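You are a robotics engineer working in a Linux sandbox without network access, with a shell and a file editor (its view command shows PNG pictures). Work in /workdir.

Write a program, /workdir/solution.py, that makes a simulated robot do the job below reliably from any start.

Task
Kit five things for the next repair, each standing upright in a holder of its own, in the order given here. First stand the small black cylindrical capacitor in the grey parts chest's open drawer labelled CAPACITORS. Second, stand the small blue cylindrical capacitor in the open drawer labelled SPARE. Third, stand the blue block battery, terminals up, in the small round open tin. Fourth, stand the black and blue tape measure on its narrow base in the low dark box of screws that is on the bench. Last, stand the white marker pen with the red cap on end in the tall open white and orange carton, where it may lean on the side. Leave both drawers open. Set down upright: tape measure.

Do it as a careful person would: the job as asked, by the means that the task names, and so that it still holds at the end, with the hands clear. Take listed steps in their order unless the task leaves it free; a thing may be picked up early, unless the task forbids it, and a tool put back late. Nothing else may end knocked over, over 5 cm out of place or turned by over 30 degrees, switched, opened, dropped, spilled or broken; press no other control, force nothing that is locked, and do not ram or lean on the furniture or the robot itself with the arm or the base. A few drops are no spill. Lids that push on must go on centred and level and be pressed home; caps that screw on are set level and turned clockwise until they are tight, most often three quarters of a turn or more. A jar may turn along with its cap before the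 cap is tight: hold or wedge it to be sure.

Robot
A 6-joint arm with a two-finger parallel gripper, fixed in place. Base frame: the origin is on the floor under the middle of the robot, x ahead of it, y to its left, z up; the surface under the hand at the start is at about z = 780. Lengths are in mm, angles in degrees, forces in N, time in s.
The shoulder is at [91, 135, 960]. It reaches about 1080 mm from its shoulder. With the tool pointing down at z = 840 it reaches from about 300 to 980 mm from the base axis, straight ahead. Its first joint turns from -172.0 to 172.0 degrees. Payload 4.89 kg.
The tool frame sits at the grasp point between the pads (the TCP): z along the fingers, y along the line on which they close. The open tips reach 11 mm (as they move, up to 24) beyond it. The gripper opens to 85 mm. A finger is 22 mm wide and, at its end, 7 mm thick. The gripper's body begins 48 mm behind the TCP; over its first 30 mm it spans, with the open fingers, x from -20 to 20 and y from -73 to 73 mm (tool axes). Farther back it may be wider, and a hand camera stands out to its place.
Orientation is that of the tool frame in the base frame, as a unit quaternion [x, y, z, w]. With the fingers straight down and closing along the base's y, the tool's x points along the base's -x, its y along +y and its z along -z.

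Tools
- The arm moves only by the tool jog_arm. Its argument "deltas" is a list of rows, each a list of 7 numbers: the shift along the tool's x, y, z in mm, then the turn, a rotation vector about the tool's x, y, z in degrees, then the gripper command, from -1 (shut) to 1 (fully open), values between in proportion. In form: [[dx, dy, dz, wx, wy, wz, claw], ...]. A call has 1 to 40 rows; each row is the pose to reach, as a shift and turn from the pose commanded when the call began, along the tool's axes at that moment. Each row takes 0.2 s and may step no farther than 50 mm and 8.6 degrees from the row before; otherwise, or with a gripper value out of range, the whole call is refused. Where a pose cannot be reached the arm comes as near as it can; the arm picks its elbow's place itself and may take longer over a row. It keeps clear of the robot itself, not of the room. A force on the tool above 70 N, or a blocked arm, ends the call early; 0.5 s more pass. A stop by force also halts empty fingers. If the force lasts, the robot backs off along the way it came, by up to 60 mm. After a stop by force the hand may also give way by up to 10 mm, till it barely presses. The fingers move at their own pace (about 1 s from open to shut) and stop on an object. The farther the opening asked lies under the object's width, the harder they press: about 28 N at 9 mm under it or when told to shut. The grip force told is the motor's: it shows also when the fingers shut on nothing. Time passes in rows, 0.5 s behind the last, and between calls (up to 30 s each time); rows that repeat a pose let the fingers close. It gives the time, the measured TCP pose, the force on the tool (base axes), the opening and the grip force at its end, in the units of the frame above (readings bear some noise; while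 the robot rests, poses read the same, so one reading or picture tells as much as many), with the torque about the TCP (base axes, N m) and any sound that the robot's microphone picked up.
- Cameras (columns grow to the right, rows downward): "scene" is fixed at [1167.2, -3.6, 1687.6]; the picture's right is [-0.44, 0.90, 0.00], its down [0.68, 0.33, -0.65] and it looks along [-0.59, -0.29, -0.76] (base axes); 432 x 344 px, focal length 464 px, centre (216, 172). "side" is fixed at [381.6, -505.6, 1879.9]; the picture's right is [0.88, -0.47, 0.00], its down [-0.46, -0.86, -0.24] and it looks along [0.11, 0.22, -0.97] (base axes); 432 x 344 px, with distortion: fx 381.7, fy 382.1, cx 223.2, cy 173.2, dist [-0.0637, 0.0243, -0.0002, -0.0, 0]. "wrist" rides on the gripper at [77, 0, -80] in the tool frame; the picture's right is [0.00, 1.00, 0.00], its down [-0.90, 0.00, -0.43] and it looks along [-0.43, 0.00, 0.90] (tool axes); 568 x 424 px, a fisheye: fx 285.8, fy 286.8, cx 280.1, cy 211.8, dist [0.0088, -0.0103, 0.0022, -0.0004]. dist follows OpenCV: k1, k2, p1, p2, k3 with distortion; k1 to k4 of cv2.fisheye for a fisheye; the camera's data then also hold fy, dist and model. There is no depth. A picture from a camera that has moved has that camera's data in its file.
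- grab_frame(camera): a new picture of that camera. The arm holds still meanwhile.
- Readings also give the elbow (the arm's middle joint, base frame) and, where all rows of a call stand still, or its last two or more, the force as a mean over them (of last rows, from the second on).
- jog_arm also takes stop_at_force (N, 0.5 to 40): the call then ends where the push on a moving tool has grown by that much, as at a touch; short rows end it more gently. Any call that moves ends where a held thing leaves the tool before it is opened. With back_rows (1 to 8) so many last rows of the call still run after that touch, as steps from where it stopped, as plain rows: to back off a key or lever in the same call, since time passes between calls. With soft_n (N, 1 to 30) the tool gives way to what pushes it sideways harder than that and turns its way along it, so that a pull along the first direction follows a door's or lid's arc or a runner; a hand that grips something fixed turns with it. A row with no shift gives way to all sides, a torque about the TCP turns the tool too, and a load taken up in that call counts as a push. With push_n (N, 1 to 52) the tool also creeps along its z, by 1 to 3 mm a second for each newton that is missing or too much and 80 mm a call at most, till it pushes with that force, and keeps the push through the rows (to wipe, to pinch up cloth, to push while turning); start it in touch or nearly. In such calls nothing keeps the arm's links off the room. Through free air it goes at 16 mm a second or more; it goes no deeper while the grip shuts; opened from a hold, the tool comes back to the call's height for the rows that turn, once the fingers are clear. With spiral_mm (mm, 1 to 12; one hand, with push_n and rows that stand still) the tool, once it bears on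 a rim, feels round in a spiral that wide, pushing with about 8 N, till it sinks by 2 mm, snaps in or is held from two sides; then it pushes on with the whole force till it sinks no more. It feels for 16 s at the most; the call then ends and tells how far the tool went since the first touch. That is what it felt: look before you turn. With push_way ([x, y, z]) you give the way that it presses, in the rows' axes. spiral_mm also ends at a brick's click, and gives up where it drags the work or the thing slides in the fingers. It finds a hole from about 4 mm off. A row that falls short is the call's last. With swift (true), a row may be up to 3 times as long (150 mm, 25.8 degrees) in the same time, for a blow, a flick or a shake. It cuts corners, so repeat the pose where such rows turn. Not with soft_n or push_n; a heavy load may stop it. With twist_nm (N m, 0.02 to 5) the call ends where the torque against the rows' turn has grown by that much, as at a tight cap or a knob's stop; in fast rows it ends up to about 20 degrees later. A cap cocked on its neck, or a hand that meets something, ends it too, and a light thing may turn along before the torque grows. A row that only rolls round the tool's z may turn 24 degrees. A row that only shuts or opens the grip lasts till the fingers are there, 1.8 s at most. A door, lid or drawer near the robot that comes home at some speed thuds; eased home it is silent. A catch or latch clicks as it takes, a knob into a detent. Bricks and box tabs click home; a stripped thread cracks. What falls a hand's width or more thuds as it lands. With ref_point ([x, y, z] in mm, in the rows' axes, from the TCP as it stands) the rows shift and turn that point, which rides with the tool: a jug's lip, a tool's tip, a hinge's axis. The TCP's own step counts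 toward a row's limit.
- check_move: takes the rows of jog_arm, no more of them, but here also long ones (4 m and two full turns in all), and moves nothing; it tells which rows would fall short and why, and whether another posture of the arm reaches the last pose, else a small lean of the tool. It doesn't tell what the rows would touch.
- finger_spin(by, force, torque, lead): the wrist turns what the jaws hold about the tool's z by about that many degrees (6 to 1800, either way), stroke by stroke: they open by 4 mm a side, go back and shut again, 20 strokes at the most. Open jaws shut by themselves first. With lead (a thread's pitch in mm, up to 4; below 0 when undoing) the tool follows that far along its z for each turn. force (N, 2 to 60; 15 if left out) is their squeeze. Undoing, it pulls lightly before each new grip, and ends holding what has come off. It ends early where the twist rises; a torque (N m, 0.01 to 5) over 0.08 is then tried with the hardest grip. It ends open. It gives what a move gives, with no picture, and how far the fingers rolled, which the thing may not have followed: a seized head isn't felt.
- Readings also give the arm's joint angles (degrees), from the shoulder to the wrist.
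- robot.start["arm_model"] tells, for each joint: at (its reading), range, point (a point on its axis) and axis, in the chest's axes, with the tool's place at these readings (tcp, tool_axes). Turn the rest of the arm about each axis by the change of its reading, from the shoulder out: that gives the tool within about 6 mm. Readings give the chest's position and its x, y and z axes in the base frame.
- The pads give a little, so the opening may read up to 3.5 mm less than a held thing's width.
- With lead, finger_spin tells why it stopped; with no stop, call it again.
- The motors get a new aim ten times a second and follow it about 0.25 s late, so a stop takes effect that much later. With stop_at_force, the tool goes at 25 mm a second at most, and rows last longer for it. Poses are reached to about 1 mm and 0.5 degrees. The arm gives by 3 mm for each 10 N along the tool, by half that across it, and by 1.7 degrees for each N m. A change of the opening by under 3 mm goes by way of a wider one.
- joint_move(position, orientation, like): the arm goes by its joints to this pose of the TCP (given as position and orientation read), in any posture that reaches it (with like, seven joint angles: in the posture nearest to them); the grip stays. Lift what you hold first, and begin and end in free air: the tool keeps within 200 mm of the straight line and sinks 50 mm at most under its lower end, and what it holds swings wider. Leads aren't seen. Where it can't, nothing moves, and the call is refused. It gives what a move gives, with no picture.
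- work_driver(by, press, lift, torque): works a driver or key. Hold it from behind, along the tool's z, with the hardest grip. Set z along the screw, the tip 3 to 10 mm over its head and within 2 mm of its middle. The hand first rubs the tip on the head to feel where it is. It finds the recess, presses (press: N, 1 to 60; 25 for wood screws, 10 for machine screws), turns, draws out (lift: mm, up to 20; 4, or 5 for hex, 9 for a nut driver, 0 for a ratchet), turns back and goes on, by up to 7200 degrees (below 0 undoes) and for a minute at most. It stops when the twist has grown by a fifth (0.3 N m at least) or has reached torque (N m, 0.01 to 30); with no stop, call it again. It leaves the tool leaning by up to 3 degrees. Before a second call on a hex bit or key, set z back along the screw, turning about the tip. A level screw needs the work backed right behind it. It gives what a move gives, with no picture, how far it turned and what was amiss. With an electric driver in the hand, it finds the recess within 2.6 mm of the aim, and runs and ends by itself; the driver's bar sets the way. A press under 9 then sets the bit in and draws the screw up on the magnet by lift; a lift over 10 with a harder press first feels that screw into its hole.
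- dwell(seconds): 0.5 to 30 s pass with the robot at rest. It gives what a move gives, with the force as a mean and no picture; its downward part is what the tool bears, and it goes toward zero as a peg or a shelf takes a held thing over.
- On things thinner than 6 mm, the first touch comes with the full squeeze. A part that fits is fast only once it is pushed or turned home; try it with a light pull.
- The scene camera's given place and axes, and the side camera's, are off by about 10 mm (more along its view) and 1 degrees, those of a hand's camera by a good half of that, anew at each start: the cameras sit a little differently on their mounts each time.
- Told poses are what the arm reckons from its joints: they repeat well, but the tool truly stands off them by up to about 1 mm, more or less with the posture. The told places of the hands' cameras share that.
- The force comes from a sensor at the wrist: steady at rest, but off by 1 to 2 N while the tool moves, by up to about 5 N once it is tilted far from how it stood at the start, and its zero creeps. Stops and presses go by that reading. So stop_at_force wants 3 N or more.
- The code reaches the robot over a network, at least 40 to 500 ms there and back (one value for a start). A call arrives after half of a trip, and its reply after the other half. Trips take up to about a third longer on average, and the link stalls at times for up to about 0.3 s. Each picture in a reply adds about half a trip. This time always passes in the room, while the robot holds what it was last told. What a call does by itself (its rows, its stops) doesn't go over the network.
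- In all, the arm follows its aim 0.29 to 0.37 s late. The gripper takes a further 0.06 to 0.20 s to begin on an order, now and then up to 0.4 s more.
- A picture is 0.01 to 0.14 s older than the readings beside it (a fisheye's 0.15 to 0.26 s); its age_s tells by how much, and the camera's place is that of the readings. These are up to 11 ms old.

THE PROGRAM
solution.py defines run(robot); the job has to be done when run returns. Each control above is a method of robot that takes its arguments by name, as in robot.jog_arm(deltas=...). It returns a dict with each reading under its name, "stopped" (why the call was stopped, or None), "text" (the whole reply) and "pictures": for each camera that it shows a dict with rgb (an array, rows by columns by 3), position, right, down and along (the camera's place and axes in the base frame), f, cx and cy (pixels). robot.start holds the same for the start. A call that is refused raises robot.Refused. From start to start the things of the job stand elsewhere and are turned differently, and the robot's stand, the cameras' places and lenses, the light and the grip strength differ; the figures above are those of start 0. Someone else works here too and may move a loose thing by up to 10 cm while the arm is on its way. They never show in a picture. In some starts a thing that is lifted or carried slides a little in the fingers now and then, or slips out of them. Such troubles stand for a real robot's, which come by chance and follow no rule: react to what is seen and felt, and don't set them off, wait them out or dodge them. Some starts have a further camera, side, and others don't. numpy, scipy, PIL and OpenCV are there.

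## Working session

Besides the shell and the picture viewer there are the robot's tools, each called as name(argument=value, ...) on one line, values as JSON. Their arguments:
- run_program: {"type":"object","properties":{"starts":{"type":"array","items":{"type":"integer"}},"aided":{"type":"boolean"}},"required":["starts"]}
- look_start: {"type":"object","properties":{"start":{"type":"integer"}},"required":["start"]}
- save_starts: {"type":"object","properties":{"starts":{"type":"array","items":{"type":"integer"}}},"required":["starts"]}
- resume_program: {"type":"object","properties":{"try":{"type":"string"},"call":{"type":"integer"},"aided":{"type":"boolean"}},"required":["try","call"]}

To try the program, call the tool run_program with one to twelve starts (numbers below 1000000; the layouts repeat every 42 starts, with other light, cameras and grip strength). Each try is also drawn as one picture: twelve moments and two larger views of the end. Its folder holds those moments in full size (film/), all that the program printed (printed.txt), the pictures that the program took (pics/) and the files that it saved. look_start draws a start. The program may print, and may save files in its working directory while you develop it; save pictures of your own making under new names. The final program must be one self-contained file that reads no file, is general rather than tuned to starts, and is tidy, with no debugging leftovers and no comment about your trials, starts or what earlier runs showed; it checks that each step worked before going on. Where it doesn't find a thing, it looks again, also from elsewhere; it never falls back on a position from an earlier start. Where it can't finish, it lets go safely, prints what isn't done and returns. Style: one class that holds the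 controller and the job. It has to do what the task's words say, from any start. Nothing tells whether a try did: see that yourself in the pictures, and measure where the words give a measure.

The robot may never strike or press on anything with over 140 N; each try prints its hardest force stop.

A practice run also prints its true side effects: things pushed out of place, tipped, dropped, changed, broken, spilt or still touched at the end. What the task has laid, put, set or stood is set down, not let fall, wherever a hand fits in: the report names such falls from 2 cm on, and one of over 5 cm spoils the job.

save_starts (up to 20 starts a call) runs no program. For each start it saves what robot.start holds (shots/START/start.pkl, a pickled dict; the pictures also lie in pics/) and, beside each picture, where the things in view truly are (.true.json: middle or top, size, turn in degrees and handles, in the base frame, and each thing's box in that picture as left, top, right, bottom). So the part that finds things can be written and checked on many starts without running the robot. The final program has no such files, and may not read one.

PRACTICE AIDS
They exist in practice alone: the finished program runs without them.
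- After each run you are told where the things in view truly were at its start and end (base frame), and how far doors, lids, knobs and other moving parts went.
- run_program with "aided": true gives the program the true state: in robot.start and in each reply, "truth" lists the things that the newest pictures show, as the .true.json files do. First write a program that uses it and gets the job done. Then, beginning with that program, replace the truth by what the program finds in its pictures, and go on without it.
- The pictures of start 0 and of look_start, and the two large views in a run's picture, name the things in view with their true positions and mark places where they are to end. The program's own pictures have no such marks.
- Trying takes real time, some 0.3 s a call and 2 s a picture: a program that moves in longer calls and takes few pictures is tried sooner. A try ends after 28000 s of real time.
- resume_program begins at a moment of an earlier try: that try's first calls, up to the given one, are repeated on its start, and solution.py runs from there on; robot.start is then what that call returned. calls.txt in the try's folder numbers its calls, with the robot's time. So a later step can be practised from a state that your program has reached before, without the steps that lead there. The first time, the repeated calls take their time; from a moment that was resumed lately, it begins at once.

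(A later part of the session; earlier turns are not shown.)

```bash
cd /workdir && sed -n 420,820p src/core.py
```

```text
        view.blue = np.clip(2.5 * (blue - red) / (blue + red + 0.15), 0, 1)
        view.red = np.clip(2 * (red - green) / (red + green + 0.15), 0, 1)
        view.dark = np.clip(view.ink - view.red, 0, 1)
        rows, columns = np.indices(least.shape)
        view.seen = np.float32(np.hypot(columns - picture['cx'], rows - picture['cy']) < 1.04 * picture['f'])
        inner, tip = opening / 2, self.tip(opening)
        limbs = ([(13, inner - 1.5, tip + 2), (13, inner + 9, tip + 2), (15, inner - 1.5, tip - 50),
                  (16, inner + 33, tip - 48)],
                 [(18, inner + 8, tip - 36), (18, inner + 36, tip - 44), (22, 68, -75), (22, 0, -60)])
        hidden = [np.array([(i * x, side * y, z) for x, y, z in limb for i in (-1, 1)])
                  for limb in limbs for side in (-1, 1)]
        for corners in hidden + ([self.load.cloud] if self.load else []):
            points = np.linspace(corners[:, None], corners[None], 4).reshape(-1, 3) @ self.axes(pose).T + pose[:3]
            cv2.fillConvexPoly(view.seen, cv2.convexHull(np.int32(self.project(view, points))), 0)
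        return view

    @staticmethod
    def project(view, points):
        """The pixels at which the fisheye sees the points."""
        ray = (points - view.eye) @ view.axes
        radius = np.hypot(ray[..., 0], ray[..., 1]) + 1e-9
        angle = np.arctan2(radius, ray[..., 2])
        scale = angle * np.polyval(view.lens, angle ** 2) / radius
        return view.centre + view.focal * ray[..., :2] * scale[..., None]

    @staticmethod
    def rays(view, pixels):
        """The directions of the pixels, in the camera's frame."""
        flat = (pixels - view.centre) / view.focal
        angle = radius = np.linalg.norm(flat, axis=1, keepdims=True) + 1e-9
        for _ in range(6):
            angle = radius / np.polyval(view.lens, angle ** 2)
        return np.hstack([flat / radius * np.sin(angle), np.cos(angle)])

    @staticmethod
    def sample(image, pixels):
        where = np.float32(pixels).reshape(-1, pixels.shape[-2], 2)
        return cv2.remap(image, where, None, cv2.INTER_LINEAR).reshape(pixels.shape[:-1])

    def least_ink(self, views, points):
        """The least ink that any view shows at the points; 1 where none sees them."""
        ink = np.ones(points.shape[:-1], np.float32)
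        for view in views:
            pixels = self.project(view, points)
            ink = np.minimum(ink, np.where(self.sample(view.seen, pixels) > 0.99, self.sample(view.ink, pixels), 1))
        return ink

    def calibrate(self, views):
        """Finds how the camera sits on its mount, so that the rays to matching features meet."""
        sift, matcher, features = cv2.SIFT_create(contrastThreshold=0.02), cv2.BFMatcher(), []
        for view in views:
            keys, codes = sift.detectAndCompute(view.grey, cv2.erode(np.uint8(view.seen), np.ones((25, 25), np.uint8)))
            features.append((self.rays(view, np.array([key.pt for key in keys])), codes))
        pairs = [(i, j, features[i][0][best.queryIdx], features[j][0][best.trainIdx])
                 for i in range(len(views)) for j in range(i) if np.linalg.norm(views[i].eye - views[j].eye) > 30
                 for best, second in matcher.knnMatch(features[i][1], features[j][1], k=2)
                 if best.distance < 0.75 * second.distance]
        if len(pairs) < 100:
            raise RuntimeError('the pictures have too little in common to set up the camera')
        first, second, rays1, rays2 = map(np.array, zip(*pairs))
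        eyes, axes = np.array([view.eye for view in views]), np.array([view.axes for view in views])

        def misses(unknown):
            jitter = unknown[6:].reshape(-1, 6)
            eye = eyes + axes @ unknown[:3] + jitter[:, :3]
            turn = axes @ Rotation.from_rotvec(unknown[3:6] + jitter[:, 3:], degrees=True).as_matrix()
            base = eye[second] - eye[first]
            ray1, ray2 = np.einsum('nij,nj->ni', turn[first], rays1), np.einsum('nij,nj->ni', turn[second], rays2)
            normal1, normal2 = np.cross(base, ray1), np.cross(base, ray2)
            return views[0].focal[0] * (normal1 * ray2).sum(1) / np.sqrt((normal1 ** 2 + normal2 ** 2).sum(1))

        spread = np.r_[7, 7, 10, [0.7] * 3, np.tile([0.5] * 3 + [0.17] * 3, len(views))]
        unknown = np.zeros(len(spread))
        for scale in (6, 4, 2, 1, 0.6, 0.5, 0.5):
            miss = misses(unknown)
            weight = (np.abs(miss) < 5 * scale) / np.hypot(scale, miss)
            slope = np.array([(misses(unknown + step) - miss) * weight / 1e-3 for step in 1e-3 * np.eye(len(spread))])
            unknown -= np.linalg.solve(slope @ slope.T + np.diag(spread ** -2.0),
                                       slope @ (miss * weight) + unknown / spread ** 2)
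        self.mount += unknown[:6]

    # Finding things by their outlines

    def outline(self, view, points):
        """Points round the silhouette of a convex part that the view sees, their pixels and outward normals."""
        ray = (points - view.eye) @ view.axes
        if ray[:, 2].min() < 10:
            return None
        corners = cv2.convexHull(np.float32(ray[:, :2] / ray[:, 2:]), returnPoints=False).ravel()
        ring = points[np.r_[corners, corners[0]]]
        run = np.r_[0, np.cumsum(np.linalg.norm(np.diff(self.project(view, ring), axis=0), axis=1))]
        stops = (np.arange(48) + 0.5) / 48 * run[-1]
        rim, ahead = (np.stack([np.interp(at, run, column) for column in ring.T], 1) for at in (stops, stops + 0.05))
        pixels = self.project(view, rim)
        along = self.project(view, ahead) - pixels
        normals = along[:, ::-1] * [1, -1] / (np.linalg.norm(along, axis=1, keepdims=True) + 1e-9)
        seen = self.sample(view.seen, pixels) > 0.99
        if seen.sum() < 12:
            return None
        return Record(view=view, points=rim[seen], pixels=pixels[seen], normals=normals[seen], middle=pixels.mean(0))

    def outlines(self, views, parts):
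        return [line for view in views for part in parts if (line := self.outline(view, part))]

    def contrast(self, line, cue, reach):
        """The fall of a cue outward across an outline, at half-pixel offsets from it, and its value outside."""
        offsets = np.arange(-reach - 1.5, reach + 1.6, 0.5)[:, None]
        cut = self.sample(getattr(line.view, cue), line.pixels[:, None] + line.normals[:, None] * offsets)
        outside = (cut[:, 4:-2] + cut[:, 5:-1] + cut[:, 6:]) / 3
        return (cut[:, :-6] + cut[:, 1:-5] + cut[:, 2:-4]) / 3 - outside, outside

    def fit(self, thing, views, spans):
        """Shifts and turns a thing until its outlines lie on the edges in the views."""
        swing = 0 if thing.round else 115 / np.linalg.norm(thing.size[:2])
        reach = 24
        for span in spans:
            lines = self.outlines(views, [self.world(part, thing.place) for part in thing.shape.parts])
            if not lines:
                return
            edges = np.clip(np.vstack([self.contrast(line, thing.shape.cue, reach)[0] for line in lines]), -0.1, 0.4)
            slopes = np.vstack([np.stack([
                ((self.project(line.view, line.points + nudge) - line.pixels) * line.normals).sum(1)
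                for nudge in ([1, 0, 0], [0, 1, 0], np.cross(np.radians(UP), line.points - thing.place[:3]))], 1)
                for line in lines])
            steps = np.linspace(-span, span, 9)
            changes = np.array(np.meshgrid(steps, steps, np.unique(steps * swing))).reshape(3, -1)
            columns = np.clip(2 * (slopes @ changes + reach), 0, 4 * reach)
            where = np.dstack([columns, np.indices(columns.shape)[0]])
            thing.place[[0, 1, 3]] += changes[:, self.sample(edges, where).mean(0).argmax()]

    def mean_inside(self, lines, cue):
        """The mean of a cue within the outlines."""
        total = count = 0
        for line in lines:
            pixels = line.middle + np.array([0.3, 0.55, 0.8])[:, None, None] * (line.pixels - line.middle)
            seen = self.sample(line.view.seen, pixels) + 1e-3
            total, count = total + (self.sample(getattr(line.view, cue), pixels) * seen).sum(), count + seen.sum()
        return total / count

    def score(self, thing, views):
        """From 0 to 1: the share of a thing's outlines that lies on edges, less for each wrong colour."""
        shape = thing.shape
        main, *others = (self.outlines(views, [self.world(part, thing.place)]) for part in shape.parts)
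        if not main:
            return 0.0
        shares = []
        for line in sum(others, main):
            pixel = np.linalg.norm(line.points - line.view.eye, axis=1).mean() / line.view.focal[0]
            fall, outside = self.contrast(line, shape.cue, max(1, round(2 * shape.slack / pixel) / 2))
            shares += list(np.clip((fall / (0.16 * np.clip(1.1 - outside, 0.45, 1))).max(1), -0.3, 1))
        colour = np.array([self.mean_inside(main, cue) for cue in ('dark', 'blue', 'red')])
        wrong = np.abs(colour - np.clip(colour, *shape.tones.T)).sum()
        if shape.white is not None and (white := self.outlines(views, [self.world(shape.white, thing.place)])):
            wrong += max(self.mean_inside(white, 'ink') - 0.42, 0)
        return max(np.mean(shares), 0) * max(1 - wrong / 0.25, 0)

    def proposals(self, shape, views, points, allowed):
        """The places on a 2 mm grid where edges and colour, seen from above, best match a shape."""
        cue = ('dark', 'blue', 'red')[np.argmax(shape.tones[:, 0] * [1, 2, 2])]
        fields = []
        for level in shape.levels:
            total = np.zeros((4, *points.shape[:2]), np.float32)
            for view in views:
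                pixels = self.project(view, points + level * UP)
                down, across = np.gradient(cv2.GaussianBlur(self.sample(getattr(view, shape.cue), pixels), (0, 0), 0.7))
                norm = np.hypot(down, across) + 0.07
                seen = self.sample(view.seen, pixels) > 0.99
                total += np.array([across / norm, down / norm, self.sample(getattr(view, cue), pixels), seen]) * seen
            fields.append(total[:3] / np.maximum(total[3], 1))
        half = int(np.linalg.norm(shape.size[:2]) / 4) + 3
        best, turns = np.zeros(allowed.shape, np.float32), np.zeros(allowed.shape)
        for turn in range(0, shape.period or 1, 6):
            edge, tones = 0, []
            for level, field in zip(shape.levels, fields):
                for section in filter(len, (part[np.abs(part[:, 2] - level) < 0.5] for part in shape.parts)):
                    section = self.world(section, [0, 0, 0, turn])[:, :2]
                    mask = np.zeros((2 * half + 1,) * 2, np.float32)
                    cv2.fillConvexPoly(mask, cv2.convexHull(np.int32(8 * section + 16 * half)), 1, shift=4)
                    down, across = np.gradient(mask)
                    edge += (cv2.filter2D(field[0], -1, across) + cv2.filter2D(field[1], -1, down)
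                             ) / np.hypot(down, across).sum()
                    tones.append(cv2.filter2D(field[2], -1, mask / mask.sum()))
            match = edge * np.minimum(np.mean(tones, axis=0), 0.45) * allowed
            turns[match > best] = turn
            best = np.maximum(best, match)
        way = points[0, 1] - points[0, 0]
        places = []
        while len(places) < 16 and best.max() > 0:
            cell = np.unravel_index(best.argmax(), best.shape)
            places.append(np.r_[points[cell], math.degrees(math.atan2(way[1], way[0])) + turns[cell]])
            cv2.circle(best, (int(cell[1]), int(cell[0])), max(5, int(shape.size[1] / 10)), 0, -1)
        return places

    def sightings(self, name, rests, views, points, skip=()):
        """Places on a grid, off the known things, where a thing may be, with their scores, the best first."""
        known = [other for other in self.obstacles(skip)
                 if other.shape and not other.missed and abs(other.place[2] - points[0, 0, 2]) < 20]

        def vacant(spots):
            return np.all([np.ones(spots.shape[:-1])] + [self.beside(other, spots) > 3 for other in known], axis=0)

        found = []
        for rest in rests:
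            for place in self.proposals(self.shapes[name][rest], views, points, vacant(points)):
                thing = self.thing(name, rest, place)
                self.fit(thing, views, (5, 4, 2, 0.6))
                lines = self.outlines(views, [self.world(part, thing.place) for part in thing.shape.parts])
                seen = sum(len(line.points) for line in lines) / len(thing.shape.parts)
                thing.score = self.score(thing, views) * min(seen / 38, 1) * vacant(thing.place[:3])
                found.append(thing)
        return sorted(found, key=lambda thing: -thing.score)

    def around(self, point, radius):
        return self.grid(np.r_[point[:3], self.bench.place[3]], (radius, radius), 2)

    def rests(self, thing):
        """The ways in which a thing may be resting by now."""
        return [rest for rest, shape in self.shapes[thing.name].items()
                if shape.levels and (thing.name in dict(STEPS) or rest == thing.rest)]

    def confirm(self, thing, views):
        """Refines a thing's place in new views, and tells whether it is still there.

        The more often a search has found the thing unmoved, the poorer the match may be.
        """
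        same = self.thing(thing.name, thing.rest, thing.place)
        self.fit(same, views, (4, 1.5, 0.5))
        score = self.score(same, views)
        rival = self.best_sighting(thing, views, [self.around(thing.place, 45 if score > 0.7 else STRAY + 10)])
        if score + 0.25 * thing.steady < max(0.45, rival.score - 0.12):
            return False
        thing.missed = False
        if score > 0.45:
            thing.place = same.place
        return True

    def shows(self, view, points, cue):
        """The share of a convex part's silhouette that has a clear colour."""
        mask = np.zeros_like(view.seen)
        cv2.fillConvexPoly(mask, cv2.convexHull(np.int32(self.project(view, points))), 1)
        mask *= view.seen
        return (mask * (getattr(view, cue) > 0.4)).sum() / (mask.sum() + 1)

    # The survey

    def find_bench(self, views):
        """Finds the straight edge of the white bench top that faces the robot."""
        points = self.grid([550, 0, BENCH, 0], (500, 800), 4)
        white = np.uint8(self.least_ink(views, points) < 0.3)
        white = cv2.morphologyEx(white, cv2.MORPH_OPEN, np.ones((7, 7), np.uint8))
        count, labels = cv2.connectedComponents(white)
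        patches = [patch for label in range(1, count) if len(patch := points[labels == label]) > 5000]
        if not patches:
            raise RuntimeError('no bench in sight')
        top = min(patches, key=lambda patch: np.linalg.norm(patch, axis=1).min())

        def edge_length(yaw):
            depth = top @ self.heading(yaw)
            return (depth < depth.min() + 16).sum() * (depth.min() > 150)

        yaw = max(np.arange(-100, 100, 0.5), key=edge_length)
        depth, along, _ = self.local(top, np.array([0, 0, 0, yaw])).T
        front = depth.min()
        first, last = along.min() - 10, min(along.max() + 10, math.sqrt(950 ** 2 - front ** 2))
        middle = self.world([front + STRIP / 2, (first + last) / 2, BENCH], [0, 0, 0, yaw])
        self.bench = Record(place=np.r_[middle, yaw], length=last - first)

    def station(self, along, depth, height, turn, tilt, roll):
        """A pose over the bench, by the distances from its right end and from its front edge."""
        point = self.world([depth - STRIP / 2, along - self.bench.length / 2, height], self.bench.place)
        return np.r_[point, self.bench.place[3] + turn, tilt, roll]

    def visit(self, alongs, stations):
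        """Pictures from those stations that the arm reaches."""
        return [self.shoot() for along, station in zip(alongs, stations) if self.peer([self.station(along, *station)])]

    def sweep(self, shift=0):
        """Pictures of the whole front strip, from many sides."""
        return self.visit(np.linspace(self.bench.length - 280, 110, len(STATIONS)), np.roll(STATIONS, shift, axis=0))

    def survey(self):
        """Finds the bench, sets up the camera, and finds the drawers, the things and their holders."""
        shots = []
        for bearing in (-60, -25, 10):
            self.travel(np.r_[480 * self.heading(bearing) + (BENCH + 380) * UP, bearing, -15, 0])
            shots.append(self.shoot())
        self.find_bench([self.view(*shot) for shot in shots])
        shots += self.sweep()
        back = self.visit(180 + np.array([-70, 70, 0]), BACK_STATIONS)
        self.calibrate([self.view(*shot) for shot in shots + back])
        front, alongs = [self.view(*shot) for shot in shots], list(np.arange(330, self.bench.length, 150))
        while not self.find_drawers(back := [self.view(*shot) for shot in back]):
            if not alongs:
                raise RuntimeError('the two open drawers were not found')
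            back = self.visit(alongs.pop(0) + np.array([-70, 70, 0]), BACK_STATIONS)
        free = np.uint8(self.least_ink(front + back, self.strip(4)) < 0.35)
        self.bench.room = 4 * cv2.distanceTransform(np.pad(free, 1), cv2.DIST_L2, 5)[1:-1, 1:-1]
        self.bench.corner = self.local(self.strip(4)[0, 0], self.bench.place)[:2]
        shifts = [3, 5]
        while missing := self.find_loose(front):
            if not shifts:
                raise RuntimeError('not found: ' + ', '.join(missing))
            front += [self.view(*shot) for shot in self.sweep(shifts.pop())]
        self.first = Record(views=front + back, things=[self.thing(thing.name, thing.rest, thing.place)
                                                        for thing in self.obstacles() if thing.shape])

    def find_loose(self, views):
        """Finds the loose things, the surest first and the doubtful ones up close, and names those still missing."""
        def search(name):
            return self.sightings(name, ['side' if name == 'marker' else 'up'], views, self.strip(2))

        def apart(thing, others):
            return all(self.beside(other, thing.place[:3]) > 3 and self.beside(thing, other.place[:3]) > 3
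                       for other in others if other.shape)

        names = [name for step in STEPS for name in step if name not in self.things]
        for lead in sorted((lead for name in names for lead in search(name)[:1]), key=lambda lead: -lead.score):
            sure = lead.score > 0.85 and apart(lead, self.obstacles())
            tried, best = [], lead if sure else Record(score=0.0)
            for thing in [] if sure else search(lead.name):
                if best.score < 0.8 and len(tried) < 3 and thing.score > 0.4 and apart(thing, self.obstacles() + tried):
                    tried.append(thing)
                    best = max(best, self.inspect(thing, thing.place, STRAY + 10), key=lambda sighting: sighting.score)
            if best.score > 0.6:
                self.things[best.name] = best
        return [name for name in names if name not in self.things]

    def find_drawers(self, views):
        """Finds the chest's top and the knobs that stand out from it, and reads the labels over them."""
        if not views:
            return False
        inward = self.bench.place[3]
        ahead = np.mean([view.eye for view in views], axis=0) + 330 * self.heading(inward)
        chests = self.sightings('chest', ['up'], views, self.around(np.r_[ahead[:2], BENCH], 260))
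        if not chests or chests[0].score < 0.45:
            return False
        chest = chests[0]
        yaw = chest.place[3] = inward + self.wrap(chest.place[3] - inward, 180)
        front = np.r_[self.world([-200, 0, 0], chest.place), yaw]
        knobs = []
        for knob in self.sightings('knob', ['up'], views, self.grid(front, (40, 130), 2)):
            if knob.score > 0.55 and all(np.linalg.norm(knob.place[:2] - other.place[:2]) > 70 for other in knobs):
                knobs.append(knob)
        if len(knobs) < 2:
            return False
        places = [np.r_[self.world([66, 0, 0], np.r_[knob.place[:3], yaw]), yaw] for knob in knobs[:2]]
        short, long = sorted(places, key=lambda place: self.word_length(views[:2], place))
        self.things['chest'] = self.fixture(chest.place, chest.size)
        for name, place in (('SPARE', short), ('CAPACITORS', long)):
            self.things[name] = self.fixture(place, (140, 88, DRAWER_FLOOR))
            for x, y, length, width in ((-58, 0, 24, 88), (0, -43, 100, 3), (0, 43, 100, 3)):
                wall = np.r_[self.world([x, y, 0], place), yaw]
                self.things[name, 'wall', y] = self.fixture(wall, (length, width, DRAWER_RIM))
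        for side in (-1, 1):
            behind = np.r_[self.world([-30, side * 680, 0], chest.place), yaw]
            self.things['back of the bench', side] = self.fixture(behind, (440, 1000, 230))
        return True

    def word_length(self, views, drawer):
        """The length of the word on a drawer's label, as a multiple of its height."""
        view = min(views, key=lambda view: abs(self.local(view.eye, drawer)[1]))
        across, up = np.meshgrid(np.arange(-34, 34, 0.5), np.arange(142, 158, 0.5))
        label = self.sample(view.ink, self.project(view, self.world(np.dstack([0 * up - 50, across, up]), drawer)))
        strokes = label - cv2.morphologyEx(label, cv2.MORPH_OPEN, np.ones((1, 15), np.uint8))
        moments = cv2.moments(np.float32(strokes > 0.35 * np.percentile(strokes, 99)))
        return math.sqrt(moments['mu20'] / (moments['mu02'] + 1e-9))

    # Looking again

    def look_round(self, point, yaws, back=50):
        """Views of a point on the bench with the camera on the given headings, as far as the arm reaches."""
        stances = ((back, back / 9), (50, 0), (0, 0), (100, 15), (-40, -20), (170, 25))
        return [self.look() for yaw in yaws if self.peer(
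            np.r_[point[:2] - off * self.heading(yaw)[:2], point[2] + 190 - min(off, 130) / 3, yaw, tilt, 0]
            for off, tilt in stances)]

    def inspect(self, thing, point, radius):
        """The best sighting of a thing round a point, or in a drawer near it, from three sides; with the views."""
        near = np.r_[point[:2], BENCH]
        yaws = self.bearing(near) + np.array([-110, -15, 80])
        views = self.look_round(near, yaws if self.pose[3] < yaws[1] else yaws[::-1])
        grounds = [self.around(near, radius)]
        for drawer in (self.things['SPARE'], self.things['CAPACITORS']):
            if 'capacitor' in thing.name and self.beside(drawer, near) < 60:
                grounds.append(self.grid(drawer.place + [0, 0, DRAWER_FLOOR, 0], (52, 44), 2))
        best = self.best_sighting(thing, views, grounds)
        best.views = views
        return best

    def seek(self, thing):
        """Finds a thing anew, round its last place and, if it may have rolled, all over; tells whether it did."""
        if not self.load:
            self.grip = 85.0
        rolls = thing.name in dict(STEPS)
        best = self.inspect(thing, thing.place, 170 if rolls else STRAY + 15)
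        if best.score < 0.7:
            lead = thing
            if rolls:
                grounds = [self.around(np.r_[thing.place[:2], BENCH], 280), self.strip(2)]
                lead = self.best_sighting(thing, best.views + [self.view(*shot) for shot in self.sweep()], grounds)
            if lead is thing or lead.score > 0.4:
```

```bash
cd /workdir && sed -n 820,1200p src/core.py
```

```text
            if lead is thing or lead.score > 0.4:
                best = max(best, self.inspect(thing, lead.place, STRAY + 15), key=lambda sighting: sighting.score)
        unmoved = best.score > 0 and best.rest == thing.rest and np.linalg.norm(best.place[:3] - thing.place[:3]) < 3
        found, steady = best.score > (0.35 if unmoved else 0.55), (thing.steady + 1) * unmoved
        if found:
            vars(thing).update(vars(best))
            if thing.lying and thing.name != 'marker':
                self.face_top(thing)
        thing.missed, thing.found, thing.steady = False, self.reading['time_s'], steady
        return found

    def best_sighting(self, thing, views, grounds):
        """The best place for a thing on some grids. Look-alikes, which the survey showed already, count for less."""
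        found = [sighting for ground in grounds
                 for sighting in self.sightings(thing.name, self.rests(thing), views, ground, [thing])]
        for sighting in found:
            if sighting.score > 0.3 and all(self.beside(old, sighting.place[:3]) > sighting.size[0] / 2
                                            for old in self.first.things):
                sighting.score -= 1.5 * max(self.score(sighting, self.first.views) - 0.35, 0)
        return max(found, key=lambda sighting: sighting.score, default=Record(score=0.0))

    def find_strays(self, point):
        """Finds anew the things near a point that were missed, and names them."""
        strays = [thing for thing in self.obstacles() if thing.missed and self.beside(thing, point[:3]) < 300]
        for thing in strays:
            self.seek(thing)
        return [thing.name for thing in strays]

    def mind_neighbours(self):
        """Before the hand goes down: has the move replanned if a thing near it was missed."""
        if strays := self.find_strays(self.pose):
            raise InterruptedError(f'the {strays[0]} seemed to have moved')

    def face_top(self, thing):
        """Looks at a fallen thing from all sides and turns its heading away from its foot, the plainer end."""
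        views = self.look_round(thing.place, self.yaws(thing.place, 90, thing.place[3]), 130)
        views = [view for view in views if self.score(thing, [view]) > 0.35]
        best = self.best_sighting(thing, views, [self.around(thing.place, 40)])
        if best.score > 0.55:
            vars(thing).update(vars(best))
        if thing.lying and thing.shape.period == 180:
            lead = self.plainness(thing, views, 1) - self.plainness(thing, views, -1)
            thing.place[3] += 180 * (lead > 0)
            thing.unclear = abs(lead) < 0.1

    def plainness(self, thing, views, end):
        """How evenly dark or blue one end face of a lying thing is against the bench, in the views that face it."""
        length, width, height = thing.size
        across, up = np.meshgrid(*[np.linspace(-0.27, 0.27, 9)] * 2)
        face = np.dstack([0 * up + end * length / 2, across * width, (up + 0.5) * height])
        marks = []
        for view in views:
            same = self.thing(thing.name, thing.rest, thing.place)
            self.fit(same, [view], (2, 0.6))
            line = self.outline(view, self.world(same.shape.parts[0], same.place))
            if line and end * self.local(view.eye, same.place)[0] > length / 2 + 0.3 * (view.eye[2] - same.place[2]):
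                pixels = self.project(view, self.world(face, same.place))
                grey, bench = self.sample(view.grey, pixels), self.sample(view.grey, line.pixels + 5 * line.normals)
                marks.append(self.sample(view.blue, pixels).mean() - np.median(grey) / (np.median(bench) + 1)
                             - grey.std() / (grey.mean() + 1))
        return np.mean(marks) if marks else thing.shape.tones[1, 0] - 0.47

    # Grasping

    def grasps(self, thing, plain=False):
        """The best way to take a thing so that it can be stood up, or if plain just so that it can be shifted."""
        leaning, options = thing.lying and not plain, []
        for aim, yaw, lean, span, cost in self.leaning_ways(thing) if leaning else self.top_ways(thing, plain):
            lopsided = max(span - max(thing.size[:2]), 0)
            for spare, tight in ((20, 0), (10, 5)):
                option = Record(aim=aim, turn=yaw - thing.place[3], lean=np.array(lean), width=span, leaning=leaning,
                                opening=min(span + lopsided + spare, 85),
                                cost=cost + tight + 2 * lopsided + abs(yaw - self.bench.place[3]) / 60)
                option.pose = self.grasp_pose(thing, option)
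                options.append(option)
        return self.choose(options, lambda option: option.opening, [thing], least=-3 if plain else 1.5)

    def leaning_ways(self, thing):
        """Aim, heading, tilt and roll, span and cost of the grasps from which a quarter turn raises a lying thing."""
        length, width, _ = thing.size
        marker = thing.name == 'marker'
        along = 49 if marker else max(10, length / 2.6) - length / 2
        for yaw in self.yaws(thing.place, 180 if marker else 360, thing.place[3]):
            end = math.copysign(1, math.cos(math.radians(yaw - thing.place[3])))
            for tilt, cost in ((-45, 0), (-38, 2), (-52, 2)) if marker else ((-52, 0), (-57, 1)):
                yield [end * along, 0, 2 + 11 * math.sin(math.radians(-tilt))], yaw, (tilt, 0), width, cost

    def top_ways(self, thing, plain):
        """Aim, heading, tilt and roll, span and cost of the grasps from above."""
        length, width, height = thing.size
        depth = max(3, height - 20) if thing.lying else GRIP_HEIGHT[thing.name]
        end_to_end = self.shapes[thing.name]['up'].size[2] if thing.lying else length
        step = 10 if thing.round else 90 if plain and end_to_end < 75 else 180
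        leans = ((0, 0), (-15, 0), (15, 0), (-30, 0), (30, 0), (0, -12), (0, 12))
        for tilt, roll in leans if plain else [(self.drawer_tilt(thing), 0)]:
            for yaw in self.yaws(thing.place, step, thing.place[3]):
                span = width if abs(self.wrap(yaw - thing.place[3], 180)) < 45 else end_to_end
                for along in (0, -length / 4, length / 4) if thing.lying and span == width else (0,):
                    yield ([along, 0, depth + math.hypot(tilt, roll) / 5], yaw, (tilt, roll), span,
                           abs(tilt) / 6 + 2.5 * abs(roll) + 4 * bool(along))

    def grasp_pose(self, thing, grasp):
        """The pose at which the shut fingertips meet a grasp's aim."""
        pose = np.r_[self.world(grasp.aim, thing.place), thing.place[3] + grasp.turn, grasp.lean]
        pose[:3] -= self.axes(pose)[:, 2] * self.tip(grasp.width)
        return pose

    def drawer_tilt(self, thing):
        """The least outward tilt with which the hand reaches over a thing's holder, if that is a drawer."""
        drawer = self.things[dict(STEPS)[thing.name]]
        if drawer.shape:
            return 0
        spot = self.world([-8, 0, 240], drawer.place)
        for tilt in range(0, 30, 5):
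            if self.reaches(np.r_[spot, drawer.place[3], tilt, 0]):
                return tilt
        raise RuntimeError('the drawer is out of reach')

    def pick(self, thing, grasp):
        """Takes hold of a thing, checking on the way down that it and its neighbours are where they were."""
        self.grip = grasp.opening
        self.travel(grasp.pose)
        views = [self.look()]
        if not self.confirm(thing, views):
            raise InterruptedError(f'the {thing.name} is not where it was')
        self.mind_neighbours()
        pose = self.grasp_pose(thing, grasp)
        self.move(self.at_height(pose, self.pose[2]))
        if self.creep(pose[2] + 50):
            raise InterruptedError('something is in the way of the hand')
        self.move(self.pose)
        views.append(self.look())
        if not self.confirm(thing, views[1:]):
            raise InterruptedError(f'the {thing.name} is not where it was')
        self.mind_neighbours()
        self.fit(thing, views, (1.5, 0.5))
        pose = self.grasp_pose(thing, grasp)
        self.move(self.at_height(pose, self.pose[2]))
        if self.creep(pose[2]):
            if self.pose[2] > pose[2] + 5:
                raise InterruptedError('something is in the way of the fingers')
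            self.move(self.at_height(self.pose, self.pose[2] + 1.5))
        self.set_grip(0)
        if not -5 < self.reading['opening'] - grasp.width < 5:
            self.set_grip(grasp.opening)
            raise InterruptedError(f'the fingers did not close on the {thing.name}')
        self.load = self.held(thing, grasp, self.pose, self.reading['opening'])
        self.move(self.at_height(self.pose, self.pose[2] + 25), pace=0.3)

    def held(self, thing, grasp, pose, opening):
        """A thing as the load of the hand at a pose: its underside, its foot and points on it, in the tool frame.

        tries: how often it may fail to go in before it is put down and taken anew.
        """
        length, width, height = thing.size
        body = [point + [x, 0, 0] for x in np.linspace(-length / 2, length / 2, 2 + int(length / 20))
                for point in self.block(0, width, 0, height)]
        end = math.copysign(length / 2, -grasp.aim[0] if thing.name == 'marker' else -1)
        points = (self.world([[0, 0, 0], [end, 0, height / 2], *body], thing.place) - pose[:3]) @ self.axes(pose)
        points[:, 1] -= points[0, 1]
        return Record(thing=thing, grasp=grasp, width=opening, underside=points[0], foot=points[1],
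                      cloud=np.unique(points[2:], axis=0), tries=3)

    # Setting down

    def placing(self, spot, yaw, raised, cost=0.0):
        """The option that sets the load on a spot, either as it was found or raised onto its foot."""
        load = self.load
        pose = np.r_[spot[:3], yaw, load.grasp.lean + [90 * raised, 0]]
        pose[:3] -= self.axes(pose) @ (load.foot if raised else load.underside)
        return Record(pose=pose, spot=np.array(spot[:3]), cost=cost + abs(yaw - self.pose[3]) / 60)

    def carry(self, goal):
        """Takes the load to above a pose, low and over empty bench away from the edges, turning it on the way."""
        start, end = (pose[:2] + (self.axes(pose) @ self.load.cloud.mean(0))[:2] for pose in (self.pose, goal))
        stops = np.vstack([self.strip(30).reshape(-1, 3)[:, :2], start, end])
        costs, turn = 0, min(2 * np.abs(goal - self.pose)[3:].sum(), 100)
        for point, weight in ((start, 1.0), (end, 1.5)):
            line = np.insert(np.linspace(stops, point, 16, axis=1), 2, BENCH, axis=2)
            inland = (self.local(line, self.bench.place)[..., :2] - self.bench.corner).min(-1)
            risk = np.exp(-np.maximum(self.room(line), 0) / 30) + 2 * np.exp(-np.maximum(inland, 0) / 60)
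            costs = costs + weight * np.linalg.norm(stops - point, axis=1) * (0.12 + risk.mean(1)) + turn * risk[:, 0]
        for stop in stops[np.argsort(costs)]:
            poses = self.route(self.pose + np.r_[stop - start, 0, 0, 0, 0], goal + np.r_[stop - end, 0, 0, 0, 0], goal)
            if self.reachable(poses):
                self.move(*poses, pace=0.6)
                return
        raise RuntimeError(f'there is no way to carry the {self.load.thing.name}')

    def lower(self, option, rest, ease, spare):
        """Feels the load down onto its spot, lets go and draws the hand up."""
        load, z = self.load, option.pose[2]
        self.move(self.at_height(option.pose, self.pose[2]))
        touched = self.creep(z + 14, 5, 5) or self.creep(z - 8, 1.2, 4)
        if not touched or self.pose[2] > z + SLIDE + 1:
            load.tries -= 1
            raise InterruptedError(f'the {load.thing.name} did not come down on its place')
        if ease:
            self.move(self.at_height(self.pose, self.pose[2] + ease))
        self.load = None
        place = np.r_[option.spot, self.pose[3] - load.grasp.turn]
        vars(load.thing).update(vars(self.thing(load.thing.name, rest, place)))
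        self.set_grip(load.grasp.width + spare)
        low = self.pose[2]
        if self.creep(low + 30):
            self.creep(low)
            self.set_grip(load.grasp.width + spare / 2)
            if self.creep(low + 30):
                raise RuntimeError('the fingers are caught')
        self.move(self.at_height(self.pose, low + 75), pace=0.4)

    def put_down(self, raised, accept=None):
        """Sets the load on a free spot of the bench, as it was found or raised onto its foot."""
        spots = self.strip(40).reshape(-1, 3)
        costs = np.linalg.norm(spots[:, :2] - self.pose[:2], axis=1) / 50 - np.minimum(self.room(spots), 90) / 5
        roomy = self.room(spots) > self.load.thing.size[0] / 2 + 15
        options = [self.placing(spots[i], yaw, raised, costs[i])
                   for i in np.argsort(costs + 99 * ~roomy)[:min(roomy.sum(), 20)] for yaw in self.yaws(spots[i], 30)]
        option = self.choose(options, lambda _: self.load.width + 20, accept=accept)
        if option is None:
            raise RuntimeError('there is no free spot on the bench')
        self.carry(option.pose)
        self.look()
        self.mind_neighbours()
        try:
            self.lower(option, 'up' if raised else self.load.thing.rest, 0, 14)
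        except InterruptedError:
            cell = (self.local(option.spot, self.bench.place)[:2] - self.bench.corner) / 4
            cv2.circle(self.bench.room, tuple(map(int, cell)), 16, 0, -1)
            raise

    def handy(self, option):
        """Whether the empty hand could take the load for the job from where an option sets it down."""
        load, thing = self.load, self.load.thing
        self.load, place = None, thing.place
        grasps = []
        for error in (-5, 0, 5):
            thing.place = np.r_[option.spot, option.pose[3] - load.grasp.turn + error]
            grasps.append(self.grasps(thing))
        self.load, thing.place = load, place
        return all(grasp and grasp.gap > 5 for grasp in grasps)

    def berth(self, holder):
        """The best option that stands the load in its holder."""
        if holder.shape:
            floor, skip = [0, 0, 2.5], [holder]
            yaws = self.yaws(holder.place, holder.shape.period or 10, holder.place[3])
        else:
            floor, skip, yaws = [-8, 0, DRAWER_FLOOR], list(self.things.values()), [holder.place[3]]
        options = [self.placing(self.world(floor, holder.place), yaw, self.load.grasp.leaning) for yaw in yaws]
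        return self.choose(options, lambda _: self.load.width + 6, skip, least=-6)

    def put_in(self, holder):
        """Stands the load in its holder."""
        load, option = self.load, self.berth(holder)
        if option is None:
            raise RuntimeError('the hand has no room at the holder')
        self.carry(option.pose)
        if holder.shape:
            before = holder.place.copy()
            self.expect(holder)
            option = self.placing(self.world(self.local(option.spot, before), holder.place),
                                  option.pose[3] + holder.place[3] - before[3], load.grasp.leaning)
            if holder.size[2] > 100:
                self.move(self.at_height(option.pose, self.pose[2]))
                if self.creep(option.pose[2] + holder.size[2] - 25, 5, 5):
                    load.tries = 0
                    raise InterruptedError(f'the {load.thing.name} met the rim')
                self.expect(holder)
        self.lower(option, 'up', *RELEASE.get(load.thing.name, (0, 7)))

    def expect(self, holder):
        """Looks whether a loose holder and its neighbours are still in place, and finds them anew if not."""
        self.move(self.pose)
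        if not self.confirm(holder, [self.look()]):
            holder.missed = True
            self.creep(self.pose[2] + 40, force=20)
            self.seek(holder)
            raise InterruptedError(f'the {holder.name} is not where it was')
        self.mind_neighbours()

    def stands_in_drawer(self, thing):
        """Looks from two sides, if need be, whether a thing stands where it was set down."""
        turned = next((pose for yaw in (25, -25) if self.reaches(pose := self.pose + [0, 0, 0, yaw, 0, 0])),
                      self.pose)
        for pose in (self.pose, turned):
            self.travel(pose)
            best = self.best_sighting(thing, [self.look()], [self.around(thing.place, 30)])
            if best.score > 0.45 and best.rest == 'up':
                return True
            self.grip = 85.0
        return False

    def stands_in_holder(self, thing, holder):
        """Finds a loose holder anew and looks whether the thing's colour shows in it."""
        filled = self.things[holder.name] = self.thing(holder.name, 'filled', holder.place)
        del self.things[thing.name]
        views = filled.views if self.seek(filled) else []
        self.things[thing.name] = thing
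        cue, least = TELLTALE[thing.name]
        shapes = self.shapes[thing.name]
        inside = self.world(shapes.get('stowed', shapes['up']).parts[0], filled.place)
        if sum(self.shows(view, inside, cue) - least for view in views) > 0:
            return True
        holder.place = filled.place
        self.things[holder.name] = holder
        return False

    # The job

    def stow(self, thing, holder):
        """One step of the job: gets a thing to stand in its holder, from wherever it is."""
        known, shifted = True, False
        for _ in range(20):
            try:
                if not self.load:
                    lost = not known and not self.seek(thing)
                    within = not thing.lying and self.beside(holder, thing.place[:3]) < 0
                    if holder.shape and (lost or within) and self.stands_in_holder(thing, holder):
                        return
                    if lost:
                        raise RuntimeError(f'the {thing.name} is nowhere to be seen')
                    self.find_strays(thing.place)
                    known = False
                    grasp = None if thing.unclear and not shifted else self.grasps(thing)
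                    handy = grasp is not None
                    grasp = grasp or self.grasps(thing, plain=True)
                    if grasp is None:
                        raise RuntimeError(f'the hand has no room at the {thing.name}')
                    self.pick(thing, grasp)
                if not handy:
                    unclear = thing.unclear
                    self.put_down(False, self.handy)
                    known, shifted = not unclear, True
                elif self.load.tries < 1:
                    self.put_down(False)
                elif grasp.leaning and thing.name != 'marker':
                    self.put_down(True)
                else:
                    self.put_in(holder)
                    if self.stands_in_holder(thing, holder) if holder.shape else self.stands_in_drawer(thing):
                        return
            except InterruptedError as trouble:
                print(f'Trying again: {trouble}.')
                self.creep(self.pose[2] + 30, force=20)
        raise RuntimeError(f'the {thing.name} would not go in')

    def withdraw(self):
        """Sets down whatever is still in the hand, on a free spot or else straight below, and takes the hand clear."""
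        for attempt in range(4):
            try:
                if self.load and attempt < 2:
                    self.put_down(False)
                elif self.load:
                    self.creep(BENCH, 3, 4)
                    width, self.load = self.load.width, None
                    self.set_grip(width + 7)
                self.travel(self.home)
                return
            except (InterruptedError, RuntimeError, self.robot.Refused) as trouble:
                print(f'While withdrawing: {trouble}.')

    def run(self):
        """Does the steps in their order, as far as they can be done, and ends with the hand empty and clear."""
        left = list(STEPS)
        try:
            self.survey()
            while left:
                self.stow(*(self.things[name] for name in left[0]))
                del self.things[left[0][0]]
                print('Done: {} in {}.'.format(*left.pop(0)))
        except Exception as trouble:
            print(f'Stopped: {trouble}. Not done: ' + '; '.join(f'{thing} in {holder}' for thing, holder in left) + '.')
        self.withdraw()


def run(robot):
    Kitter(robot).run()
```

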